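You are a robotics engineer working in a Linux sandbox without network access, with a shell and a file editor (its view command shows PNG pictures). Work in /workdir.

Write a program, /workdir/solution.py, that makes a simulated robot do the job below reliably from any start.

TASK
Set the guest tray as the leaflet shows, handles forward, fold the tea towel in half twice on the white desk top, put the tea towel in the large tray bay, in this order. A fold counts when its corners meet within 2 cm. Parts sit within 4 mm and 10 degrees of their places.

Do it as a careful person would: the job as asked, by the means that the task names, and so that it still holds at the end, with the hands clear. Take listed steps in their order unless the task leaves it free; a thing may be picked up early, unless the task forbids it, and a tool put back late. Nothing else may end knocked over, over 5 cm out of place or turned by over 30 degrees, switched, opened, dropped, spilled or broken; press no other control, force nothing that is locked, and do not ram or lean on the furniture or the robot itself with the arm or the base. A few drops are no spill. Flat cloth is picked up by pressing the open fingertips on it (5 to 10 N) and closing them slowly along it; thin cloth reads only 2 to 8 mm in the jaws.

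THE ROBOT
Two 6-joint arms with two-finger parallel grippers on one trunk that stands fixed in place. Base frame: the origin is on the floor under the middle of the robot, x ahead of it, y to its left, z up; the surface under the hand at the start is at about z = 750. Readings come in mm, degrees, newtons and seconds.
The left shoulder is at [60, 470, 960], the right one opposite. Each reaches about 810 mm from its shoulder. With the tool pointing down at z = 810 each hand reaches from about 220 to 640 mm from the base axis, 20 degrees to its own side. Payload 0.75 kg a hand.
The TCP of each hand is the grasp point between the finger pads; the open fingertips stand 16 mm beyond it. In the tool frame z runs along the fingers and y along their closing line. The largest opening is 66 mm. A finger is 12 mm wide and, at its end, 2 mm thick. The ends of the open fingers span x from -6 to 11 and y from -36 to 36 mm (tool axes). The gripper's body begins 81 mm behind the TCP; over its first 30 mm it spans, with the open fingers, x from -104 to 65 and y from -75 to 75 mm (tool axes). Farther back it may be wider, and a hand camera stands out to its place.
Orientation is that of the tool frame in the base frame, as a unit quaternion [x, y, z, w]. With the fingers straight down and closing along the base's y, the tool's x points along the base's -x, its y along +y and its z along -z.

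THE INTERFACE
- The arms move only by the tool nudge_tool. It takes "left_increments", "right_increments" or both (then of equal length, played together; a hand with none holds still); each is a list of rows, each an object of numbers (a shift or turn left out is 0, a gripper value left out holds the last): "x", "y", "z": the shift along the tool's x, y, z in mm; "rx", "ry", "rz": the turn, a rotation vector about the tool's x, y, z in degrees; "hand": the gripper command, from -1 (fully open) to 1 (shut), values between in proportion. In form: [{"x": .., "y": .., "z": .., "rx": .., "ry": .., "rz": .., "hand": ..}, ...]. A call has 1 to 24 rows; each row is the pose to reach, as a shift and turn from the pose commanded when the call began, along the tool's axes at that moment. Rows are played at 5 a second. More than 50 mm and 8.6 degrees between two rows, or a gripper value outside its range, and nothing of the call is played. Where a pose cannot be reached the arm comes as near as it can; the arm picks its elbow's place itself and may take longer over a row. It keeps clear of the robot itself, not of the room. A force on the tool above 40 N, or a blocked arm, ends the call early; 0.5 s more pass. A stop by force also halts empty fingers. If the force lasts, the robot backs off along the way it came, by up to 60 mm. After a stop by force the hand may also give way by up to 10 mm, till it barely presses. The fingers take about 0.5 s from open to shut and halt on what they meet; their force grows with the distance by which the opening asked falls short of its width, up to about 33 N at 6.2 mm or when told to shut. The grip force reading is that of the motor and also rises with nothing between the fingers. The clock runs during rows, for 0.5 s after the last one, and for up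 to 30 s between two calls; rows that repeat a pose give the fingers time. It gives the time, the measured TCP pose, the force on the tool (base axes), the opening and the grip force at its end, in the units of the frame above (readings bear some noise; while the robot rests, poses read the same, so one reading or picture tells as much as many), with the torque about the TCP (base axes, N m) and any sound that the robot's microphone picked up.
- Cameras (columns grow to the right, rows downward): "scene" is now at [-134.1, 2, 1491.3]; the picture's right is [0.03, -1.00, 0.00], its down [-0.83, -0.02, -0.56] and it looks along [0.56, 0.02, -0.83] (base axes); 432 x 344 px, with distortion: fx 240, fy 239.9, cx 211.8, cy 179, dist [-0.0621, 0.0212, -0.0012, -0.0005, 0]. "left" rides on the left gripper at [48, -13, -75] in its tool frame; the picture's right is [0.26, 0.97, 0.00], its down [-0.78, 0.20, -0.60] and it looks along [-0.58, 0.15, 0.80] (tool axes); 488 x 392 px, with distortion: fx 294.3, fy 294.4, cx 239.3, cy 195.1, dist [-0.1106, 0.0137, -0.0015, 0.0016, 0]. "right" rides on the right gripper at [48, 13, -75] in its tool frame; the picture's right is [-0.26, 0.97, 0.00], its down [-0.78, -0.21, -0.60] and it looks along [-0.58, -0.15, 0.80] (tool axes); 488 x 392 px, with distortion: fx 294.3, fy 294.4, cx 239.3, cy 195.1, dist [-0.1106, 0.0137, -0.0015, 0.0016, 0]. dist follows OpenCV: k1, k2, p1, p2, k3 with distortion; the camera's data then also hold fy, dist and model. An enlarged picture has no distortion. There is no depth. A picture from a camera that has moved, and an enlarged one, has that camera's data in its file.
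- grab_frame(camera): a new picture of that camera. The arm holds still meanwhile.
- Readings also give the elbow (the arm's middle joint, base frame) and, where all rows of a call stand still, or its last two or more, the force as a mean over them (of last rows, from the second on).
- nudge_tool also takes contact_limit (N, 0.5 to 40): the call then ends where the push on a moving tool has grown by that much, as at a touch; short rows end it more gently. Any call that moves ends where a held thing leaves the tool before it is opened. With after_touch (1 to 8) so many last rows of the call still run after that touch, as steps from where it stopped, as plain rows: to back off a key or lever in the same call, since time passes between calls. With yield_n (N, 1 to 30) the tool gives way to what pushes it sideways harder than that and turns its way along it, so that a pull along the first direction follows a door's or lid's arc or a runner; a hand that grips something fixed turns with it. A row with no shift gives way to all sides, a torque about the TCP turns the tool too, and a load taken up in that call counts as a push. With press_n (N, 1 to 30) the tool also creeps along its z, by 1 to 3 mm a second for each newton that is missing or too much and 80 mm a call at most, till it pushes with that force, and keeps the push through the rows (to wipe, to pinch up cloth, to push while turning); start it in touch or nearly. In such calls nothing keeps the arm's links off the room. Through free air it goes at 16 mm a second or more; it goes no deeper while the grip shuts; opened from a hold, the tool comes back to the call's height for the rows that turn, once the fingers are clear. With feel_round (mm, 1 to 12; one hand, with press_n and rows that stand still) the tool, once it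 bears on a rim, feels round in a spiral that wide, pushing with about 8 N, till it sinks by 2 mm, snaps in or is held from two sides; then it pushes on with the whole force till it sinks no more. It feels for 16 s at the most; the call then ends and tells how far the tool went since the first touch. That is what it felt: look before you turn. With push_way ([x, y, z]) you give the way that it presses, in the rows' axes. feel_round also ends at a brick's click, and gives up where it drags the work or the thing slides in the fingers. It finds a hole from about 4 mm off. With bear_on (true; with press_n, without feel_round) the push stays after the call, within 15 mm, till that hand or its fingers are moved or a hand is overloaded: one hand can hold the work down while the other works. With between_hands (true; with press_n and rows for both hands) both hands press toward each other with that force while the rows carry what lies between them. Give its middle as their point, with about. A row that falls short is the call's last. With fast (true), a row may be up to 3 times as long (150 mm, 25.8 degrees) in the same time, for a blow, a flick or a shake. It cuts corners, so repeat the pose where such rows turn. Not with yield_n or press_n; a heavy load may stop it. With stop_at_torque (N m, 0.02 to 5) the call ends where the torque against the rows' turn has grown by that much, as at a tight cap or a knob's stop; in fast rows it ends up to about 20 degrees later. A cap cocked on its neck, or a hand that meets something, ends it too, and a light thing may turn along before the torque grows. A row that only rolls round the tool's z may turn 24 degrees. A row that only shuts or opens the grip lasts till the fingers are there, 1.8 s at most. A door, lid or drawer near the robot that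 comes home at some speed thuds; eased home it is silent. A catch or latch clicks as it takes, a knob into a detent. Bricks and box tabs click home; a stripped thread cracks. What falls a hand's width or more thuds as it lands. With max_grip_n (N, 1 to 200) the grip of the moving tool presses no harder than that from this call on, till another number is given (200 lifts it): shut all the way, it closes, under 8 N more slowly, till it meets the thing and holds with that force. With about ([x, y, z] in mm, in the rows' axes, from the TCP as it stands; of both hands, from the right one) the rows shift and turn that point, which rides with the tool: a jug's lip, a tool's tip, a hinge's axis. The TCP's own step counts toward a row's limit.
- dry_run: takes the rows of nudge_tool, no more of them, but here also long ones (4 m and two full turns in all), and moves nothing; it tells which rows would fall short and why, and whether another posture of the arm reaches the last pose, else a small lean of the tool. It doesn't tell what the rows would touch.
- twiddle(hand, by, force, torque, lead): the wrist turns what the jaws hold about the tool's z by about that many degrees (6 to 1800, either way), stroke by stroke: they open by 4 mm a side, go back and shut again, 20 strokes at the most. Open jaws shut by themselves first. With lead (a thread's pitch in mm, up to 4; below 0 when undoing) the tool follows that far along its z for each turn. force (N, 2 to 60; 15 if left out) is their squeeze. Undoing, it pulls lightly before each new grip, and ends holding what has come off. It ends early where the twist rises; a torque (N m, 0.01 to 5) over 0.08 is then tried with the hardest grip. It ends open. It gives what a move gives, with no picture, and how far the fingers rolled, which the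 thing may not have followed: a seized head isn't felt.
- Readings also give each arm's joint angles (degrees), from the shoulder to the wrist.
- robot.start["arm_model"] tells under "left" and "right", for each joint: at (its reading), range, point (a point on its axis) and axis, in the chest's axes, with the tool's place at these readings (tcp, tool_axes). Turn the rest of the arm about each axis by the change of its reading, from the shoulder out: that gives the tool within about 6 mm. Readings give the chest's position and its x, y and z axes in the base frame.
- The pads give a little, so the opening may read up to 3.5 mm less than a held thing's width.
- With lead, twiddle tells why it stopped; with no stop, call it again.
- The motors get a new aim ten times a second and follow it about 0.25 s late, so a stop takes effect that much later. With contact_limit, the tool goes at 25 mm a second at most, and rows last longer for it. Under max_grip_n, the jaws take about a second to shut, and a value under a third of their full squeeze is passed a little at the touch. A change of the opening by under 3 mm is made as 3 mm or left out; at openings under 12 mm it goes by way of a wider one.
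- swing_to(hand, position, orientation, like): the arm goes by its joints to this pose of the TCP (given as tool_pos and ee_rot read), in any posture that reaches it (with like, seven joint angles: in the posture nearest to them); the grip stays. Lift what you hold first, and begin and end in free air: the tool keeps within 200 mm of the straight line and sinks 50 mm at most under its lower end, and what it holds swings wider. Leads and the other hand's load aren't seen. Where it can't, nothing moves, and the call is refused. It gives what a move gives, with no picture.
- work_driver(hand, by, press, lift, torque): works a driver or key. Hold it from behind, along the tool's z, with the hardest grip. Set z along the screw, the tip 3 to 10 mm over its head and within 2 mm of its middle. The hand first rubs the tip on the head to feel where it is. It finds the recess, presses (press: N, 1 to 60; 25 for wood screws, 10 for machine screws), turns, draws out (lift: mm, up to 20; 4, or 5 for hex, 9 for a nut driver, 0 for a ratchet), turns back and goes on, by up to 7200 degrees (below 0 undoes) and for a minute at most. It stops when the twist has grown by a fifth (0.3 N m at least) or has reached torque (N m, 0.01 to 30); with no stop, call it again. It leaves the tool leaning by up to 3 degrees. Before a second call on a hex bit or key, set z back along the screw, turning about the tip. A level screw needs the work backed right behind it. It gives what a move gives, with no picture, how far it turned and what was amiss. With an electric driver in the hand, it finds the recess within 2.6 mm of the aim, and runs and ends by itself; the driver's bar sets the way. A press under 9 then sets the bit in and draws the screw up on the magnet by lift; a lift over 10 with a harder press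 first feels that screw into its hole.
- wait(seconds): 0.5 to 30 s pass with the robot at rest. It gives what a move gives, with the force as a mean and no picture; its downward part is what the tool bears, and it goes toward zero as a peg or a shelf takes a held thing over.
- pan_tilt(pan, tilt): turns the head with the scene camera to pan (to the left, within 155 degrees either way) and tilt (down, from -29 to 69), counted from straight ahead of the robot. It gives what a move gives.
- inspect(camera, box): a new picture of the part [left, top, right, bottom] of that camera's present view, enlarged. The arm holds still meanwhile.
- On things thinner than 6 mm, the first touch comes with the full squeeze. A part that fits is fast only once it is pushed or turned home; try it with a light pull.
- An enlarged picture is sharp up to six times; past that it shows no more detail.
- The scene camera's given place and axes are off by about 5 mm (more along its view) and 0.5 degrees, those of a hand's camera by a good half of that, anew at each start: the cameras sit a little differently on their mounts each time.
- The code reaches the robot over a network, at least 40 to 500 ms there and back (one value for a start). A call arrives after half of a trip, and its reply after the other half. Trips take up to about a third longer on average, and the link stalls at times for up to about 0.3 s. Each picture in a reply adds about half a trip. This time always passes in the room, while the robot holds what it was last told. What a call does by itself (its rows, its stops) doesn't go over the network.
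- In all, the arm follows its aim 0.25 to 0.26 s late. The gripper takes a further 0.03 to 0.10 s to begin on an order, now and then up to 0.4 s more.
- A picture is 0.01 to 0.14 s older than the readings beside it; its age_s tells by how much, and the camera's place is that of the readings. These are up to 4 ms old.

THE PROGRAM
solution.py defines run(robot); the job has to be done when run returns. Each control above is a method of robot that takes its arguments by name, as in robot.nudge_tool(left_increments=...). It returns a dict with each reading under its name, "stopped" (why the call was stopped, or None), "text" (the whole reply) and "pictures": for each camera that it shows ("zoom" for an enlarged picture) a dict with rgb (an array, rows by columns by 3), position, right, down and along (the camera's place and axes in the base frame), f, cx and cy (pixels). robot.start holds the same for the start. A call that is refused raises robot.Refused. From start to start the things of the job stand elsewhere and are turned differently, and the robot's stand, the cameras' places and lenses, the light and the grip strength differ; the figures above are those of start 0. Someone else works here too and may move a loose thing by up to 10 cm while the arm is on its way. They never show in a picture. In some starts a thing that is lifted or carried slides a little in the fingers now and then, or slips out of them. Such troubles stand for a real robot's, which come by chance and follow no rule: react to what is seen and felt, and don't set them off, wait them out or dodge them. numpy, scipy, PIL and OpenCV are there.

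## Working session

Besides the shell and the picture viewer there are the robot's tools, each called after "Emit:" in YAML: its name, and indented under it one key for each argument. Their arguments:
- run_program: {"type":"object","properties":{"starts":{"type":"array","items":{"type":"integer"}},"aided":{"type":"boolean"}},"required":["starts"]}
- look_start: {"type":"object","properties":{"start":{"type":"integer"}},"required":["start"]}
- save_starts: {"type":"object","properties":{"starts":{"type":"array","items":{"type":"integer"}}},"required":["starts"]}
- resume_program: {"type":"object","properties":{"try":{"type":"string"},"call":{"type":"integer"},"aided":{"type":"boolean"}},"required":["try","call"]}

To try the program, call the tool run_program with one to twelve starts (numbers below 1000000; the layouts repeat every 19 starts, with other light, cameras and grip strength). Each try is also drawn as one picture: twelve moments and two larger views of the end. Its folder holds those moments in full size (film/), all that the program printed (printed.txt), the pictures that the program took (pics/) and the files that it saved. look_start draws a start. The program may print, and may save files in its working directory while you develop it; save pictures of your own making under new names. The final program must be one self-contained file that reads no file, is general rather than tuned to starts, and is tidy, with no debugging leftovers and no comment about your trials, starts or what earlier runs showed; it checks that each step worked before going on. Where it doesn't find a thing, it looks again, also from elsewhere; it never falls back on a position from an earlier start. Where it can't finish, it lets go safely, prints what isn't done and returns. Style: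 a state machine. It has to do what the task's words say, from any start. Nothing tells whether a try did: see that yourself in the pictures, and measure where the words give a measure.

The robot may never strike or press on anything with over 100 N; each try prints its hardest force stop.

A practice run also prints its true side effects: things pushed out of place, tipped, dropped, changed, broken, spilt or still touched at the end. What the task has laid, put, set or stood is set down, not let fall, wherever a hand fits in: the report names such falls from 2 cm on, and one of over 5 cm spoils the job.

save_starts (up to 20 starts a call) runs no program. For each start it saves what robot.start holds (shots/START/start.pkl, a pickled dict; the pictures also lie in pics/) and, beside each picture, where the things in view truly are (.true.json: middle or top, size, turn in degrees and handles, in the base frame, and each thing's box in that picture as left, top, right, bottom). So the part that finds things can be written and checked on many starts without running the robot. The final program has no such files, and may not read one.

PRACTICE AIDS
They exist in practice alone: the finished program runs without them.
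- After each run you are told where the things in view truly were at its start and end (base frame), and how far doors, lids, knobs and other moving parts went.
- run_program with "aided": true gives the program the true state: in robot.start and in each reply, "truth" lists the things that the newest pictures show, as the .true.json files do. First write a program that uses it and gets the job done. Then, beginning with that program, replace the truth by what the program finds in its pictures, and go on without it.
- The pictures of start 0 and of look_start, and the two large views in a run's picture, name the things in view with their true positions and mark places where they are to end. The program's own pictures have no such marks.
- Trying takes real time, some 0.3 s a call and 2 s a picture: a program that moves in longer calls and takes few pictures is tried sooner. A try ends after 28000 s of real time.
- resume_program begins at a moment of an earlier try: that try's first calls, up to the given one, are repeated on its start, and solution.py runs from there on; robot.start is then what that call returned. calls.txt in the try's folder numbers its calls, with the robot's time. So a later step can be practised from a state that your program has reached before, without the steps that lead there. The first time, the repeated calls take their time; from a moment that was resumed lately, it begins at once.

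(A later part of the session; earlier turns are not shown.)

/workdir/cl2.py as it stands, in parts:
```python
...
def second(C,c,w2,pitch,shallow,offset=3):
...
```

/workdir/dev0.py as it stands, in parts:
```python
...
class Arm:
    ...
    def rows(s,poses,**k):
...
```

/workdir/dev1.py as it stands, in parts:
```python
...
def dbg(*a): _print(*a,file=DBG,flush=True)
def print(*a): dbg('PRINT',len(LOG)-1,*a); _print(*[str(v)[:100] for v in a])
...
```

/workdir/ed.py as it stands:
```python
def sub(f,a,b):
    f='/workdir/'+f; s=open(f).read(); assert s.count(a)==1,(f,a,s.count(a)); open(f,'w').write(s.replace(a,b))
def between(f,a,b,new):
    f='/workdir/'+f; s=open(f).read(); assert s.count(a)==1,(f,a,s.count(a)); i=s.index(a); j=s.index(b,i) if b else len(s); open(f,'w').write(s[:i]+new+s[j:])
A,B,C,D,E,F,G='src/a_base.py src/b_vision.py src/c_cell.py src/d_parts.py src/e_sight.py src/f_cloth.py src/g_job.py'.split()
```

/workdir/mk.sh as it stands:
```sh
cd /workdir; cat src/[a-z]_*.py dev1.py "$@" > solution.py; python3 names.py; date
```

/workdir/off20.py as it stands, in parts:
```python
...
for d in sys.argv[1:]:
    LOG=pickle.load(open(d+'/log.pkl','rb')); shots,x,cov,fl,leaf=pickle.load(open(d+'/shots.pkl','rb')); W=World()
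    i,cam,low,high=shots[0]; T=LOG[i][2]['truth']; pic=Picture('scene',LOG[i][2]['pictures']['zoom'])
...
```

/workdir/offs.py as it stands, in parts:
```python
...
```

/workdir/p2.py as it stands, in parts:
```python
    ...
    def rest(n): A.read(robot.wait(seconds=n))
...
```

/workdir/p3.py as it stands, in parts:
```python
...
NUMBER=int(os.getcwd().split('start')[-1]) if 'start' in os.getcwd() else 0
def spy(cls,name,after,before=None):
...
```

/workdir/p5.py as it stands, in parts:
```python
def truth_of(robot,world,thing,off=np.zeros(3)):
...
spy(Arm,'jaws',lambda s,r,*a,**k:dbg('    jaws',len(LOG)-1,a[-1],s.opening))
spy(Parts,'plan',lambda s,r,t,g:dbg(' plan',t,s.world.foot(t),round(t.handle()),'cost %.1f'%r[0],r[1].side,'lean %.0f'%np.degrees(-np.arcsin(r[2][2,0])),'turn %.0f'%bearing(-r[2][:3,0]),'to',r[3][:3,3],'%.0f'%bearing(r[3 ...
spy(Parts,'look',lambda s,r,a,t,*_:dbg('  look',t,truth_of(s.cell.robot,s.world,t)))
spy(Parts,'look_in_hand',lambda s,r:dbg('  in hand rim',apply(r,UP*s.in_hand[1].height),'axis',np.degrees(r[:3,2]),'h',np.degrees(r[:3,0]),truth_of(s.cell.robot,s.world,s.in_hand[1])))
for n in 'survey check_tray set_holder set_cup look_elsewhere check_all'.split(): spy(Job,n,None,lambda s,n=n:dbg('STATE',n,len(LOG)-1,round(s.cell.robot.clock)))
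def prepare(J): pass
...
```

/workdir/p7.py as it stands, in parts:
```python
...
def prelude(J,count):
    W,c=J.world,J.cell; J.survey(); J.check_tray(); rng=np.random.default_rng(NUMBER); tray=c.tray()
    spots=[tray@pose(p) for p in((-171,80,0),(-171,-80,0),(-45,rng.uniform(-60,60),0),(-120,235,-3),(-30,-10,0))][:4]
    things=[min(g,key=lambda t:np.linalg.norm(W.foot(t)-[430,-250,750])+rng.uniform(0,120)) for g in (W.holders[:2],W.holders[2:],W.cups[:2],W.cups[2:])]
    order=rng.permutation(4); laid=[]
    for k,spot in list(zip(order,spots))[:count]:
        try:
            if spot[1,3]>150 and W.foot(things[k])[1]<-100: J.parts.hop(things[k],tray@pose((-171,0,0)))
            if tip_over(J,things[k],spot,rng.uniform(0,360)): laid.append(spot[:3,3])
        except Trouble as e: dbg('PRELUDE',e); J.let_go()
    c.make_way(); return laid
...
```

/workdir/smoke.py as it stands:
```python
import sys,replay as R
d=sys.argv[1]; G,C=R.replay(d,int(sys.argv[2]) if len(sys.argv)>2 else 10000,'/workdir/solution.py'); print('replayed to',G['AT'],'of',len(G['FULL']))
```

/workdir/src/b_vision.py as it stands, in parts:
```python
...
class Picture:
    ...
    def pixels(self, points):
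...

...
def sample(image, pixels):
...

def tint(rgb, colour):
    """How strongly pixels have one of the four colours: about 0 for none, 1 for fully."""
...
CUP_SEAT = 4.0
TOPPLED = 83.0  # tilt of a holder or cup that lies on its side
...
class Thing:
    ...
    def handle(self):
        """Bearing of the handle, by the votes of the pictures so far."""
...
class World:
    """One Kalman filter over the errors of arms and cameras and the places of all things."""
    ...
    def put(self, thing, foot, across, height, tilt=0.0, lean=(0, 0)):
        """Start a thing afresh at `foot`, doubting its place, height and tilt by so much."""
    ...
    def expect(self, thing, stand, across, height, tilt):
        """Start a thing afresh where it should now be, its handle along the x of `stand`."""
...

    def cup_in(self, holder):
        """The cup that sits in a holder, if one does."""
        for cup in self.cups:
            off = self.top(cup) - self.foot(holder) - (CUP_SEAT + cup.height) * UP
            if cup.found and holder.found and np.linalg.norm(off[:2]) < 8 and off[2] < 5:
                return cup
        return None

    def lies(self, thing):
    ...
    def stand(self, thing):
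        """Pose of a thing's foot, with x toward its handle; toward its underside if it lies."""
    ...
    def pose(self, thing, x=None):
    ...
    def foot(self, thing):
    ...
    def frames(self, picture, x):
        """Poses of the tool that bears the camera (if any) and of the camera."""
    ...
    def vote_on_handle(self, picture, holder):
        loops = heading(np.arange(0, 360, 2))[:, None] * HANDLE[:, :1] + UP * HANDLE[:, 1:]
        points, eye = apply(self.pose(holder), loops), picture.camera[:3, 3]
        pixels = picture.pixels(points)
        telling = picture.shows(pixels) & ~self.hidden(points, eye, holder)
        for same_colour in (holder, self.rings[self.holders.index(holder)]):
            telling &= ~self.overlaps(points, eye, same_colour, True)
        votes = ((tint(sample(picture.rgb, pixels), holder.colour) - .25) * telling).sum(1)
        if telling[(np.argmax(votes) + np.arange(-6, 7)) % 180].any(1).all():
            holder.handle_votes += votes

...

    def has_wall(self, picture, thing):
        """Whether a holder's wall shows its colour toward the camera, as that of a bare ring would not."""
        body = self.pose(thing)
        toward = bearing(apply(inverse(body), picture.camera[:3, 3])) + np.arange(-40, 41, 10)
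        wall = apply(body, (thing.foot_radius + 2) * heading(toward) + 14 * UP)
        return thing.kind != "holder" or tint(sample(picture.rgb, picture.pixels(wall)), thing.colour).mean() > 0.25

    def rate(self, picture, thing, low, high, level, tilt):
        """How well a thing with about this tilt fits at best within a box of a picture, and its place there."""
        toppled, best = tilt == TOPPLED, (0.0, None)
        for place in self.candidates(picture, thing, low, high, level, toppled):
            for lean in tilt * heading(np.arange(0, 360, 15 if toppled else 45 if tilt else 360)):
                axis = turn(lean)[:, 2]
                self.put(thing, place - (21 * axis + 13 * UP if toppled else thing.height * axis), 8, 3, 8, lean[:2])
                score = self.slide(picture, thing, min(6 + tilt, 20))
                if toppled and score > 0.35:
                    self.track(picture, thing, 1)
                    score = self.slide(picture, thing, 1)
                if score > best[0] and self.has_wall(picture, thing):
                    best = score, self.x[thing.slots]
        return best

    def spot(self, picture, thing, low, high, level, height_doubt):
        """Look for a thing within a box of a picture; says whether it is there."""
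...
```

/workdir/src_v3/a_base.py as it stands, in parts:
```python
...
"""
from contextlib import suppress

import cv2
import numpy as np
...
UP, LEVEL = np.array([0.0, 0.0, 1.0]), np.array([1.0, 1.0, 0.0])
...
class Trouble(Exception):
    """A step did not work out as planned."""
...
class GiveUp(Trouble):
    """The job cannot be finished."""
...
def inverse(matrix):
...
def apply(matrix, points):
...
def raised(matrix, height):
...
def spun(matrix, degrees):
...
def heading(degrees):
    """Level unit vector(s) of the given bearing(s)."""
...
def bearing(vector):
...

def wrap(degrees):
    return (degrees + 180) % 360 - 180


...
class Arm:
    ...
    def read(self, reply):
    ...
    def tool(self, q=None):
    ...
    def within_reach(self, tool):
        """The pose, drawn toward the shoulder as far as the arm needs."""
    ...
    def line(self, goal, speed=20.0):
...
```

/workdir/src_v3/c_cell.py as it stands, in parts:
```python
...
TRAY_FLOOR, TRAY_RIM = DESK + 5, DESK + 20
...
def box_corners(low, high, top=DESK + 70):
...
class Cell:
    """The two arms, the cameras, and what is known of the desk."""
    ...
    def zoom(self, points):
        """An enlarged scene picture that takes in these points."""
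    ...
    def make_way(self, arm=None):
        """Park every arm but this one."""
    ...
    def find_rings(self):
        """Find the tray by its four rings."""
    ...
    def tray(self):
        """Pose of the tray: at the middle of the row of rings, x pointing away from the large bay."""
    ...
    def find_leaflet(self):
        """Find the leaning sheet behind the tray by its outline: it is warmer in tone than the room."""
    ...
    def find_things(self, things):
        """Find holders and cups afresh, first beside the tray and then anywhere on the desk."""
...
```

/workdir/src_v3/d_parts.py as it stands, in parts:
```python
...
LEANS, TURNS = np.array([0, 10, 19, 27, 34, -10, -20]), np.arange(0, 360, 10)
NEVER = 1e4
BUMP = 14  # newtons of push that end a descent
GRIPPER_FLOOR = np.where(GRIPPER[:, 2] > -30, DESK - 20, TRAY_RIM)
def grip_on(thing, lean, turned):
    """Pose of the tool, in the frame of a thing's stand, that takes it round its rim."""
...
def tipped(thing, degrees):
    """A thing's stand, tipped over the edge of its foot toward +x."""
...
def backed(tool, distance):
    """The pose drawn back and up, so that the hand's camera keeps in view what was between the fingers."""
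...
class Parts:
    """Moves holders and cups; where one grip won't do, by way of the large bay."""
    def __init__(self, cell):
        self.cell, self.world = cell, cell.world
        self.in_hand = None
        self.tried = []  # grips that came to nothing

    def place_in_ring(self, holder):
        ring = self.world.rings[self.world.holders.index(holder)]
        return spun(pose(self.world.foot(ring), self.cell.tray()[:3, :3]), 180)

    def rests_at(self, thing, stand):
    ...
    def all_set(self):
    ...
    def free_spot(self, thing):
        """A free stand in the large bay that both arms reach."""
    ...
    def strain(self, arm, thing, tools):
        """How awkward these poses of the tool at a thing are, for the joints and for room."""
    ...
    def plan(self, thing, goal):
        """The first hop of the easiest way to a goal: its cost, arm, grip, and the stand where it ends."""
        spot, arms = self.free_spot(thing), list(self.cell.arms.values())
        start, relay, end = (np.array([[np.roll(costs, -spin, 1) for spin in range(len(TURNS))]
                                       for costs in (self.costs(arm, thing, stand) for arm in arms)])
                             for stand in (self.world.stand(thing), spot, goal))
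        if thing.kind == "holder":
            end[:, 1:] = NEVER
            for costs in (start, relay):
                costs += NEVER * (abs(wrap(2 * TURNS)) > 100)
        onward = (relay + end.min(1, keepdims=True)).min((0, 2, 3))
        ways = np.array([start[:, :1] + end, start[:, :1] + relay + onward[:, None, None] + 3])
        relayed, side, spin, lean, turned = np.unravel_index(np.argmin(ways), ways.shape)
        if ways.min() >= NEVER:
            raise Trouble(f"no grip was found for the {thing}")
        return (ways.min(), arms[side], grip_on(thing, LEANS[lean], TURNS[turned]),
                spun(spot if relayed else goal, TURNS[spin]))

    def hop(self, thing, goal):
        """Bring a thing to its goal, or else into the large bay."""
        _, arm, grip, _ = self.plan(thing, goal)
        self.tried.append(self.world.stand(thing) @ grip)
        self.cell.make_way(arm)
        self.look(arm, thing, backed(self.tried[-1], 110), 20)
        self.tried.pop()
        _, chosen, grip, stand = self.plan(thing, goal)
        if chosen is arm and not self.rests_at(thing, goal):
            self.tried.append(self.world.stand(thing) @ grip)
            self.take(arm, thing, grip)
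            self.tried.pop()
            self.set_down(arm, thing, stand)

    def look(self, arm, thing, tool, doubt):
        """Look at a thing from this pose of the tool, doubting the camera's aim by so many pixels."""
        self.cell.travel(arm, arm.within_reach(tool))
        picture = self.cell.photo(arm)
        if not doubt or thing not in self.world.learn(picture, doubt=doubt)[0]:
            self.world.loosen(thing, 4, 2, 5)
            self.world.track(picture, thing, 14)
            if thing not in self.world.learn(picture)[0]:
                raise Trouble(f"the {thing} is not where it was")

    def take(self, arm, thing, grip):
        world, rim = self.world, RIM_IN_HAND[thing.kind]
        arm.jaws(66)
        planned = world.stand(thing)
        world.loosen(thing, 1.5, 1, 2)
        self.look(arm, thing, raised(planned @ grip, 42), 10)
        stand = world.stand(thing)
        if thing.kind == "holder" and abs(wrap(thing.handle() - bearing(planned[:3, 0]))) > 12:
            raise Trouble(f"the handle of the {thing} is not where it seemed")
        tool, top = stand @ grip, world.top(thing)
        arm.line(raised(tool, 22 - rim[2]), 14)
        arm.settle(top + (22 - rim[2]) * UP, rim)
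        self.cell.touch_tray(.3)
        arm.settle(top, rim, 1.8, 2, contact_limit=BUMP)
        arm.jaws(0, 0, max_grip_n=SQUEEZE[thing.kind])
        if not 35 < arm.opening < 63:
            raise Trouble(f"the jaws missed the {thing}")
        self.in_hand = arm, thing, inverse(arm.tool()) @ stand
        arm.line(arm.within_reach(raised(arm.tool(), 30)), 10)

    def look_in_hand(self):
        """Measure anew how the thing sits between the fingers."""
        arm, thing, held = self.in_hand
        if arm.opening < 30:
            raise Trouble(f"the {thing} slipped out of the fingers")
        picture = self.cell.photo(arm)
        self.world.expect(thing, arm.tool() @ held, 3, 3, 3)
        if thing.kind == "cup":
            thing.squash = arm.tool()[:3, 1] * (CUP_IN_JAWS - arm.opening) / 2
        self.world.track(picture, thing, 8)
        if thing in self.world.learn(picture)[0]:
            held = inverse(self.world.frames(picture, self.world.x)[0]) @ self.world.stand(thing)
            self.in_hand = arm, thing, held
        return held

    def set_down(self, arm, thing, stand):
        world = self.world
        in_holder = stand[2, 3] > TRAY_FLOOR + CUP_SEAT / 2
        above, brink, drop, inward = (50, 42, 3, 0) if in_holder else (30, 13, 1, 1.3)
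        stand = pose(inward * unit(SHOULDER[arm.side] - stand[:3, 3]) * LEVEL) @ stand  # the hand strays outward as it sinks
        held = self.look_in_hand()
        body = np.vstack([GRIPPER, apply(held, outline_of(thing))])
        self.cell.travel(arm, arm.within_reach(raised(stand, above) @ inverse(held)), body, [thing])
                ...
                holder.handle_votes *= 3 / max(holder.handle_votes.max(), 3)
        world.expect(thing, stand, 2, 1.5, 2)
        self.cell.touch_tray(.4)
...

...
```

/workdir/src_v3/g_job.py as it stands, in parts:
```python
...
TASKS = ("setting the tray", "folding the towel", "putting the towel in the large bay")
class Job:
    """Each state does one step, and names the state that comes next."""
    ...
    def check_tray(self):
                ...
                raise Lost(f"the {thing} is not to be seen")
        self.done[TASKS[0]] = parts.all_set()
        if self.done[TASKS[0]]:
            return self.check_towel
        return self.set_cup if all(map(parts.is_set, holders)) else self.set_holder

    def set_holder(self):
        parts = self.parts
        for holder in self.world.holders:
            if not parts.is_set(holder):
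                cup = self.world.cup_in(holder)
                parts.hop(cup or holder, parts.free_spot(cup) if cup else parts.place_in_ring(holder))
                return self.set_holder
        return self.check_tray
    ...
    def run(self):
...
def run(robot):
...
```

```bash
cd /workdir && cat > off21.py <<'EOF'
exec(open('offs.py').read())
class Stop(BaseException): pass
R0=World.rate; rows=[]
def rate(s,p,t,lo,hi,lev,tilt):
    r=R0(s,p,t,lo,hi,lev,tilt)
    if tilt==0 and t.kind!='ring':
        rows.append((t.kind,r[0],R0(s,p,t,lo,hi,lev,10)[0],R0(s,p,t,lo,hi,lev,TOPPLED)[0]))
    return r
World.rate=rate
for d in sys.argv[1:]:
    LOG=pickle.load(open(d+'/log.pkl','rb')); Z=[l for l in LOG if l[0]=='inspect']
    class R:
        start=LOG[0][2]
        def inspect(s,**k):
            if not Z or abs(np.array(Z[0][1]['box'])-k['box']).max()>3: raise Stop
            return Z.pop(0)[2]
    c=Cell(R()); rows.clear(); W=c.world
    try: c.find_rings(); c.find_leaflet(); c.find_things(W.holders+W.cups)
    except Stop: print('STOP',end=' ')
    print(d[-3:],sum(t.found for t in W.things),' | '.join('%s %.2f %.2f %.2f'%((k[0],)+tuple(r)) for k,*r in rows),[round(np.linalg.norm(W.x[t.slots[3:]])) for t in W.holders+W.cups],flush=True)
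EOF
export OMP_NUM_THREADS=1; ls -d runs/043_* runs/044_* > /tmp/l.txt; (python3 off21.py $(head -10 /tmp/l.txt) > /tmp/o1.txt 2>&1 &) ; python3 off21.py $(tail -10 /tmp/l.txt) > /tmp/o2.txt 2>&1; sleep 20; cat /tmp/o1.txt /tmp/o2.txt | sed 's/0\././g'
```

```text
570 12 h .79 .67 .68 | h .85 .68 .63 | h .74 .61 .58 | h .91 .73 .87 | c .66 .35 .23 | c .63 .35 .29 | c .53 .34 .11 | c .45 .26 .11 [0, 0, 0, 0, 0, 0, 0, 0]
572 12 h .76 .64 .60 | h .00 .43 .63 | h .65 .55 .47 | h .00 .00 .88 | c .64 .32 .23 | c .59 .32 .23 | c .57 .32 .23 | c .44 .27 .23 [0, 85, 0, 97, 0, 0, 0, 0]
573 12 h .76 .60 .75 | h .85 .71 .62 | h .00 .61 .50 | h .00 .00 .86 | c .73 .36 .20 | c .59 .36 .20 | c .44 .36 .20 | c .43 .27 .19 [0, 0, 2, 99, 0, 0, 0, 0]
575 12 h .78 .63 .65 | h .85 .71 .57 | h .78 .65 .62 | h .69 .55 .68 | c .63 .35 .27 | c .63 .35 .27 | c .47 .34 .27 | c .41 .30 .27 [0, 0, 0, 0, 0, 0, 0, 0]
576 12 h .77 .62 .73 | h .83 .66 .65 | h .77 .62 .63 | h .91 .78 .86 | c .69 .33 .19 | c .64 .33 .19 | c .55 .33 .18 | c .42 .28 .15 [0, 0, 0, 0, 0, 0, 0, 0]
578 12 h .81 .65 .69 | h .85 .69 .54 | h .79 .61 .60 | h .92 .74 .90 | c .64 .36 .21 | c .57 .36 .21 | c .53 .33 .21 | c .50 .31 .21 [0, 0, 0, 0, 0, 0, 0, 0]
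579 12 h .83 .69 .68 | h .83 .74 .59 | h .79 .62 .59 | h .91 .74 .72 | c .70 .32 .27 | c .62 .32 .27 | c .54 .32 .27 | c .39 .32 .27 [0, 0, 0, 0, 0, 0, 0, 0]
582 12 h .86 .67 .75 | h .88 .73 .59 | h .81 .67 .60 | h .91 .73 .88 | c .77 .32 .34 | c .69 .32 .33 | c .48 .32 .33 | c .48 .32 .33 [0, 0, 0, 0, 0, 0, 0, 0]
584 12 h .79 .67 .63 | h .81 .65 .60 | h .80 .63 .63 | h .72 .62 .62 | c .68 .33 .21 | c .65 .31 .21 | c .64 .31 .18 | c .48 .26 .16 [0, 0, 0, 0, 0, 0, 0, 0]
586 12 h .82 .70 .75 | h .84 .71 .61 | h .76 .66 .64 | h .91 .77 .89 | c .75 .36 .22 | c .70 .36 .34 | c .52 .36 .34 | c .48 .34 .34 [0, 0, 0, 0, 0, 0, 0, 0]
587 12 h .87 .71 .75 | h .87 .68 .59 | h .80 .64 .61 | h .91 .74 .90 | c .73 .40 .21 | c .63 .34 .24 | c .51 .34 .17 | c .41 .33 .16 [0, 0, 0, 0, 0, 0, 0, 0]
588 12 h .76 .63 .66 | h .84 .68 .60 | h .64 .51 .44 | h .90 .75 .88 | c .69 .33 .22 | c .64 .33 .21 | c .62 .33 .21 | c .45 .26 .21 [0, 0, 0, 0, 0, 0, 0, 0]
t12 12 h .84 .68 .72 | h .86 .69 .59 | h .81 .67 .60 | h .00 .74 .87 | c .68 .34 .24 | c .61 .34 .24 | c .57 .34 .24 | c .56 .34 .24 [0, 0, 0, 1, 0, 0, 0, 0]
t14 12 h .78 .65 .60 | h .82 .64 .60 | h .76 .65 .56 | h .69 .63 .56 | c .67 .34 .22 | c .65 .34 .17 | c .56 .34 .17 | c .47 .30 .13 [0, 0, 0, 0, 0, 0, 0, 0]
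471 12 h .84 .69 .75 | h .85 .67 .60 | h .79 .63 .64 | h .91 .71 .89 | c .72 .33 .18 | c .63 .33 .17 | c .53 .31 .17 | c .48 .31 .00 [0, 0, 0, 0, 0, 0, 0, 0]
474 12 h .78 .65 .67 | h .86 .65 .60 | h .68 .54 .46 | h .92 .76 .90 | c .73 .36 .22 | c .72 .36 .26 | c .71 .34 .26 | c .48 .33 .26 [0, 0, 0, 0, 0, 0, 0, 0]
572 12 h .75 .64 .60 | h .00 .52 .63 | h .65 .55 .47 | h .00 .00 .88 | c .62 .34 .23 | c .58 .34 .23 | c .55 .34 .23 | c .45 .28 .23 [0, 2, 0, 97, 0, 0, 0, 0]
576 12 h .77 .62 .73 | h .83 .65 .65 | h .77 .62 .62 | h .91 .78 .85 | c .69 .33 .19 | c .64 .33 .19 | c .55 .33 .18 | c .40 .28 .15 [0, 0, 0, 0, 0, 0, 0, 0]
588 12 h .76 .63 .66 | h .84 .68 .60 | h .64 .52 .44 | h .90 .74 .88 | c .69 .33 .22 | c .63 .33 .22 | c .61 .33 .22 | c .43 .27 .22 [0, 0, 0, 0, 0, 0, 0, 0]
rt7 12 h .77 .64 .67 | h .83 .66 .59 | h .59 .49 .46 | h .87 .75 .83 | c .70 .43 .22 | c .69 .36 .16 | c .48 .36 .00 | c .41 .29 .00 [0, 0, 0, 0, 0, 0, 0, 0]
```

```bash
cd /workdir && python3 - <<'EOF'
exec(open('ed.py').read())
between(B,'''    def has_wall(self''','''    def rate(self''','''    def is_ring(self, picture, thing):
        """Whether what was taken for a holder is only the ring of its colour, with no wall under it."""
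        if thing.kind != "holder" or np.linalg.norm(self.foot(thing) - self.foot(self.ring_of(thing))) > 70:
            return False
        body = self.pose(thing)
        toward = bearing(apply(inverse(body), picture.camera[:3, 3])) + np.arange(-40, 41, 10)
        wall = apply(body, (thing.foot_radius + 2) * heading(toward) + 14 * UP)
        return tint(sample(picture.rgb, picture.pixels(wall)), thing.colour).mean() < 0.25

''')
sub(B,'''and self.has_wall(picture, thing):''','''and not self.is_ring(picture, thing):''')
sub(B,'''(holder, self.rings[self.holders.index(holder)])''','''(holder, self.ring_of(holder))''')
sub(B,'''    def cup_in(self, holder):''','''    def ring_of(self, holder):
        return self.rings[self.holders.index(holder)]

    def cup_in(self, holder):''')
sub(D,'''        ring = self.world.rings[self.world.holders.index(holder)]
        return spun(pose(self.world.foot(ring), self.cell.tray()[:3, :3]), 180)''','''        return spun(pose(self.world.foot(self.world.ring_of(holder)), self.cell.tray()[:3, :3]), 180)''')
sub(D,'''    def hop(self, thing, goal):
        """Bring a thing to its goal, or else into the large bay."""
        _, arm, grip, _ = self.plan(thing, goal)
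''','''    def plan_rise(self, thing, spot):
        """Like `plan`, for standing a toppled thing up on a free spot."""
        ends = [spun(spot, spin) @ tipped(thing, tilt) for tilt in (0, 10) for spin in TURNS]
        ways = []
        for arm, lean, flipped in product(self.cell.arms.values(), RISING_LEANS, (False, True)):
            grip = grip_on(thing, -lean if flipped else lean, 180 * flipped)
            costs = (self.strain(arm, thing, [self.world.stand(thing) @ grip])
                     + self.strain(arm, thing, [end @ grip for end in ends]) + np.repeat([0, 1], len(TURNS)))
            ways.append((costs.min(), arm, grip, ends[np.argmin(costs)]))
        return min(ways, key=lambda way: way[0])

    def hop(self, thing, goal):
        """Bring a thing to its goal, or else into the large bay."""
        _, arm, grip, _ = self.plan(thing, goal)
''')
EOF
grep -n "def plan" -A18 src/d_parts.py | head -5
```

```text
82:    def plan(self, thing, goal):
83-        """The first hop of the easiest way to a goal: its cost, arm, grip, and the stand where it ends."""
84-        spot, arms = self.free_spot(thing), list(self.cell.arms.values())
85-        start, relay, end = (np.array([[np.roll(costs, -spin, 1) for spin in range(len(TURNS))]
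86-                                       for costs in (self.costs(arm, thing, stand) for arm in arms)])
```

```bash
cd /workdir && cat > off22.py <<'EOF'
exec(open('offs.py').read()); exec(open('src/d_parts.py').read())
from itertools import product
d='runs/045_start590'; LOG=pickle.load(open(d+'/log.pkl','rb')); shots,x,cov,fl,leaf=pickle.load(open(d+'/shots.pkl','rb'))
class R: start=LOG[0][2]
c=Cell(R()); W=c.world; W.x=x.copy(); c.leaflet=leaf; P=Parts(c)
for t in W.rings: t.found=True
spot=P.free_spot(W.holders[0])
for th in (W.holders[0],W.cups[0]):
    ends={}
    for arm,lean,fl in product(c.arms.values(),(26,34,42,50,58,66,74),(0,1)):
        g=grip_on(th,-lean if fl else lean,180*fl)
        ends[arm,lean,fl]=g,[P.strain(arm,th,[spun(spot,s)@tipped(th,t)@g for s in TURNS]).min() for t in (0,10,20)]
    print(th,{(k[0].side[0],)+k[1:]:np.minimum(v[1],99).round().astype(int).tolist() for k,v in ends.items() if k[0].side=='right'})
    for p in ((370,30,755),(300,-60,755),(450,-60,755),(510,30,762),(510,-70,762),(510,130,762),(400,-160,752),(450,-300,756),(560,-250,756),(300,-250,756),(600,-380,750),(400,220,750)):
        out=[]
        for yaw in range(0,360,30):
            lean=83*heading(yaw+90); W.put(th,np.array(p)+th.foot_radius*UP-20*heading(yaw),1,1,1,lean[:2])
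            cs=np.array([P.strain(k[0],th,[W.stand(th)@g])[0]+np.array(e) for k,(g,e) in ends.items()]).min(0)
            out.append('/'.join('%2d'%v if v<100 else '--' for v in (cs[0],cs.min())))
        print(p[:2],*out)
    th.found=False
EOF
OMP_NUM_THREADS=1 python3 off22.py
```

```text
red holder {('r', 26, 0): [0, 0, 1], ('r', 26, 1): [0, 0, 1], ('r', 34, 0): [0, 0, 0], ('r', 34, 1): [0, 0, 0], ('r', 42, 0): [0, 0, 0], ('r', 42, 1): [1, 0, 0], ('r', 50, 0): [0, 0, 0], ('r', 50, 1): [99, 0, 0], ('r', 58, 0): [7, 0, 0], ('r', 58, 1): [99, 5, 0], ('r', 66, 0): [99, 1, 0], ('r', 66, 1): [99, 99, 1], ('r', 74, 0): [99, 99, 0], ('r', 74, 1): [99, 99, 99]}
(370, 30) --/ 1  1/ 0  0/ 0  0/ 0 10/ 0  1/ 0  0/ 0  1/ 0  8/ 0  0/ 0  0/ 0 20/ 1
(300, -60)  0/ 0  2/ 0  0/ 0  0/ 0  9/ 0 --/ 1 --/ 1 --/ 1 --/ 1  1/ 0  0/ 0  0/ 0
(450, -60) --/-- --/-- --/--  1/ 0  2/ 0  0/ 0  0/ 0  1/ 0  1/ 0  0/ 0  0/ 0 13/ 1
(510, 30) --/-- --/-- --/--  0/ 0  0/ 0  0/ 0  0/ 0  0/ 0  0/ 0  1/ 1 --/-- --/--
(510, -70) --/-- --/-- --/--  3/ 3  1/ 0  1/ 1  0/ 0  1/ 0  0/ 0  0/ 0  2/ 1 --/--
(510, 130) --/-- --/ 1  0/ 0  0/ 0  0/ 0  2/ 0  0/ 0  0/ 0  3/ 0 --/ 3 --/-- --/--
(400, -160)  1/ 0  2/ 0  2/ 0  1/ 0  0/ 0  0/ 0  0/ 0  8/ 0  2/ 0  0/ 0  0/ 0  0/ 0
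(450, -300)  0/ 0  0/ 0  0/ 0  0/ 0  0/ 0  0/ 0  1/ 0 12/ 1  0/ 0  0/ 0  0/ 0  0/ 0
(560, -250) --/-- --/-- --/ 1 10/ 1  0/ 0  0/ 0  1/ 0  4/ 0  0/ 0  0/ 0  3/ 0 --/ 1
(300, -250)  0/ 0  0/ 0  0/ 0  0/ 0  8/ 0 --/ 1 --/ 1 --/ 1 13/ 1  0/ 0  0/ 0  0/ 0
(600, -380) --/ 5 --/ 3 --/ 6  7/ 0  0/ 0  0/ 0  3/ 0  1/ 0  0/ 0  0/ 0  9/ 1 --/ 1
(400, 220)  0/ 0  0/ 0  0/ 0  0/ 0  1/ 0 --/ 1  0/ 0  0/ 0  0/ 0  0/ 0  0/ 0  1/ 0
white cup {('r', 26, 0): [0, 0, 1], ('r', 26, 1): [0, 0, 1], ('r', 34, 0): [0, 0, 0], ('r', 34, 1): [0, 0, 0], ('r', 42, 0): [0, 0, 0], ('r', 42, 1): [0, 0, 0], ('r', 50, 0): [0, 0, 0], ('r', 50, 1): [0, 0, 0], ('r', 58, 0): [0, 0, 0], ('r', 58, 1): [99, 0, 0], ('r', 66, 0): [1, 0, 0], ('r', 66, 1): [99, 1, 0], ('r', 74, 0): [16, 0, 0], ('r', 74, 1): [99, 99, 0]}
(370, 30) 16/ 1  0/ 0  0/ 0  0/ 0  2/ 0  0/ 0  0/ 0  0/ 0  1/ 0  0/ 0  0/ 0  9/ 2
(300, -60)  0/ 0  0/ 0  0/ 0  0/ 0  5/ 0 16/ 0 16/ 0 16/ 0 --/ 0  0/ 0  0/ 0  0/ 0
(450, -60) --/-- --/-- --/--  0/ 0  0/ 0  0/ 0  0/ 0  0/ 0  0/ 0  0/ 0  0/ 0  4/ 1
(510, 30) --/-- --/-- --/--  0/ 0  0/ 0  0/ 0  0/ 0  0/ 0  0/ 0  0/ 0 --/-- --/--
(510, -70) --/-- --/-- --/--  1/ 1  0/ 0  0/ 0  0/ 0  0/ 0  0/ 0  0/ 0  1/ 1 --/--
(510, 130) --/-- 18/ 2  0/ 0  0/ 0  0/ 0  1/ 0  0/ 0  0/ 0  1/ 0 --/-- --/-- --/--
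(400, -160)  0/ 0  0/ 0  0/ 0  0/ 0  0/ 0  0/ 0  0/ 0  1/ 0  0/ 0  0/ 0  0/ 0  0/ 0
(450, -300)  0/ 0  0/ 0  0/ 0  0/ 0  0/ 0  0/ 0  0/ 0  2/ 0  0/ 0  0/ 0  0/ 0  0/ 0
(560, -250) --/-- --/-- --/--  2/ 0  0/ 0  0/ 0  0/ 0  1/ 0  0/ 0  0/ 0  1/ 0 18/ 2
(300, -250)  0/ 0  0/ 0  0/ 0  0/ 0  5/ 0 15/ 0 15/ 0 17/ 1  6/ 1  0/ 0  0/ 0  0/ 0
(600, -380) --/-- --/-- --/ 3  1/ 0  0/ 0  0/ 0  0/ 0  0/ 0  0/ 0  0/ 0  2/ 0 --/--
(400, 220)  0/ 0  0/ 0  0/ 0  0/ 0  1/ 0  2/ 0  0/ 0  0/ 0  0/ 0  0/ 0  0/ 0  0/ 0
```

```bash
cd /workdir && python3 - <<'EOF'
exec(open('ed.py').read())
sub(A,'''from contextlib import suppress
''','''from contextlib import suppress
from itertools import product
''')
sub(D,'''NEVER = 1e4
''','''RISING_LEANS, RISING_TILTS = (34, 42, 50, 58, 66, 74), (0, 10, 20)
NEVER = 1e4
MOST_HOPS = 40
''')
sub(D,'''        self.in_hand = None
        self.tried = []''','''        self.in_hand, self.hops = None, 0
        self.tried = []''')
between(D,'''    def plan(self, thing, goal):''','''        spot, arms = self.free_spot''','''    def plan(self, thing, goal):
        """The first hop of the easiest way to a goal: its arm, its grip, and the stand where it ends."""
        cost, *hop = (self.plan_rise if self.world.lies(thing) else self.plan_carry)(thing, goal)
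        if cost >= NEVER:
            raise Trouble(f"no grip was found for the {thing}")
        return hop

    def plan_carry(self, thing, goal):
''')
sub(D,'''        if ways.min() >= NEVER:
            raise Trouble(f"no grip was found for the {thing}")
''','')
between(D,'''    def plan_rise(self''','''    def look(self, arm''','''    def plan_rise(self, thing, goal):
        """A toppled thing is swung up by its rim, and let go where it rocks onto its foot."""
        tilts, spins = np.array(list(product(RISING_TILTS, TURNS))).T
        ends, ways = [spun(goal, spin) @ tipped(thing, tilt) for tilt, spin in zip(tilts, spins)], []
        for arm, lean, (sign, turned) in product(self.cell.arms.values(), RISING_LEANS, ((1, 0), (-1, 180))):
            grip = grip_on(thing, sign * lean, turned)
            costs = self.strain(arm, thing, [stand @ grip for stand in [self.world.stand(thing)] + ends])
            costs = costs[0] + costs[1:] + tilts / 10
            ways.append((costs.min(), arm, grip, ends[np.argmin(costs)]))
        return min(ways, key=lambda way: way[0])

    def hop(self, thing, goal):
        """Bring a thing to its goal, or else into the large bay."""
        self.hops += 1
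        if self.hops > MOST_HOPS:
            raise GiveUp(f"the {thing} will not stay in its place")
        arm, grip, _ = self.plan(thing, goal)
        self.tried.append(self.world.stand(thing) @ grip)
        self.cell.make_way(arm)
        self.look(arm, thing, backed(self.tried[-1], 110), 20)
        self.tried.pop()
        chosen, grip, stand = self.plan(thing, goal)
        if chosen is arm and not self.rests_at(thing, goal):
            self.tried.append(self.world.stand(thing) @ grip)
            self.take(arm, thing, grip)
            self.tried.pop()
            self.set_down(arm, thing, stand)

''')
sub(D,'''        if thing.kind == "holder" and abs(wrap(thing.handle() - bearing(planned[:3, 0]))) > 12:
            raise Trouble(f"the handle of the {thing} is not where it seemed")''','''        if abs(spin_between(planned, stand)) > 12:
            raise Trouble(f"the {thing} is not turned as it seemed")''')
sub(D,'''        self.in_hand = arm, thing, inverse(arm.tool()) @ stand
        arm.line(arm.within_reach(raised(arm.tool(), 30)), 10)''','''        self.in_hand = arm, thing, inverse(arm.tool()) @ stand
        arm.line(arm.within_reach(raised(arm.tool(), 65 if world.lies(thing) else 30)), 10)''')
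sub(D,'''            held = inverse(self.world.frames(picture, self.world.x)[0]) @ self.world.stand(thing)
''','''            seen = inverse(self.world.frames(picture, self.world.x)[0]) @ self.world.stand(thing)
            spin = spin_between(held, seen)
            held = seen if abs(spin) < 20 else spun(seen, -spin)
''')
sub(D,'''        in_holder = stand[2, 3] > TRAY_FLOOR + CUP_SEAT / 2
        above, brink, drop, inward = (50, 42, 3, 0) if in_holder else (30, 13, 1, 1.3)
''','''        rest = spun(pose(stand[:3, 3] + thing.foot_radius * stand[2, 0] * UP), bearing(stand[:3, 0]))
        in_holder = rest[2, 3] > TRAY_FLOOR + CUP_SEAT / 2
        above, brink, drop, inward = (50, 42, 3, 0) if in_holder else (30, 13, 1, 1.3)
''')
sub(D,'''        world.expect(thing, stand, 2, 1.5, 2)''','''        world.expect(thing, rest, 2, 1.5, 2)''')
sub(A,'''def wrap(degrees):''','''def spin_between(first, second):
    """How far the second pose is turned about the z of the first."""
    return bearing(second[:3, 0] @ first[:3, :3])


def wrap(degrees):''')
sub(G,'''        self.done[TASKS[0]] = parts.all_set()
        if self.done[TASKS[0]]:
            return self.check_towel
        return self.set_cup if all(map(parts.is_set, holders)) else self.set_holder
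''','''        self.done[TASKS[0]] = parts.all_set()
        if self.done[TASKS[0]]:
            return self.check_towel
        if any(map(self.world.lies, holders + self.world.cups)):
            return self.stand_up
        return self.set_cup if all(map(parts.is_set, holders)) else self.set_holder

    def stand_up(self):
        fallen = next(filter(self.world.lies, self.world.holders + self.world.cups))
        self.parts.hop(fallen, self.parts.free_spot(fallen))
        return self.check_tray
''')
sub('p5.py','''spy(Parts,'plan',lambda s,r,t,g:dbg(' plan',t,s.world.foot(t),round(t.handle()),'cost %.1f'%r[0],r[1].side,'lean %.0f'%np.degrees(-np.arcsin(r[2][2,0])),'turn %.0f'%bearing(-r[2][:3,0]),'to',r[3][:3,3],'%.0f'%bearing(r[3][:3,0])))''','''for n in ('plan_carry','plan_rise'): spy(Parts,n,lambda s,r,t,g:dbg(' plan',t,s.world.foot(t),round(t.handle()),'tilt',s.world.x[t.slots[3:]],'cost %.1f'%r[0],r[1].side,'lean %.0f'%np.degrees(-np.arcsin(r[2][2,0])),'turn %.0f'%bearing(-r[2][:3,0]),'to',r[3][:3,3],'%.0f'%bearing(r[3][:3,0]),'tipped %.0f'%np.degrees(-np.arcsin(r[3][2,0]))))''')
sub('p5.py','survey check_tray set_holder','survey check_tray stand_up set_holder')
EOF
cat >> p7.py <<'EOF'
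def main(robot):
    J=Job(robot); laid=prelude(J,2); J.survey=lambda:J.check_tray; J.check_towel=lambda:None; J.set_holder=J.set_cup=lambda:None; J.run(); W=J.world
    J.cell.make_way(); J.cell.zoom(box_corners((200,-300),(640,300)))
    for t in W.holders+W.cups: dbg('FIN',t,truth_of(robot,W,t))
EOF
python3 - <<'EOF'
s=open('/workdir/p7.py').read()
s=s.replace('''spots=[tray@pose(p) for p in((-171,80,0),(-171,-80,0),(-45,rng.uniform(-60,60),0),(-120,235,-3),(-30,-10,0))][:4]''','''spots=[tray@pose(p) for p in((-171,80,0),(-171,-80,0),(-45,rng.uniform(-60,60),0),(-90,-60,0))]; spots=[spots[k] for k in ([0,1],[2,1],[0,3])[NUMBER%3]]''')
open('/workdir/p7.py','w').write(s)
EOF
sh mk.sh p3.py p5.py p7.py; OMP_NUM_THREADS=1 timeout 500 python3 smoke.py runs/045_start590 60; tail -5 /tmp/rp/045_start590/dbg.txt
```

```text
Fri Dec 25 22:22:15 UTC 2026
    settle 45 [-0.5  0.1 -1.1] F [ 0.3  0.1 -0.7]
    settle 46 [ 0.3 -0.2 -0.1] F [ 0.1 -0.3 -0.6]
    jaws 47 0 54.2
PRELUDE the right hand fell short of its aim
    jaws 51 66 54.2Traceback (most recent call last):
  File "/workdir/smoke.py", line 2, in <module>
    d=sys.argv[1]; G,C=R.replay(d,int(sys.argv[2]) if len(sys.argv)>2 else 10000,'/workdir/solution.py'); print('replayed to',G['AT'],'of',len(G['FULL']))
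                       ~~~~~~~~^^^^^^^^^^^^^^^^^^^^^^^^^^^^^^^^^^^^^^^^^^^^^^^^^^^^^^^^^^^^^^^^^^^^^^^^^
  File "/workdir/replay.py", line 18, in replay
    try: G['main'](G['Rec'](r))
         ~~~~~~~~~^^^^^^^^^^^^^
  File "sol", line 1971, in main
  File "sol", line 1961, in prelude
  File "sol", line 857, in make_way
  File "sol", line 851, in park
  File "sol", line 906, in travel
  File "sol", line 261, in swing
  File "sol", line 245, in play
Trouble: the right hand fell short of its aim
```

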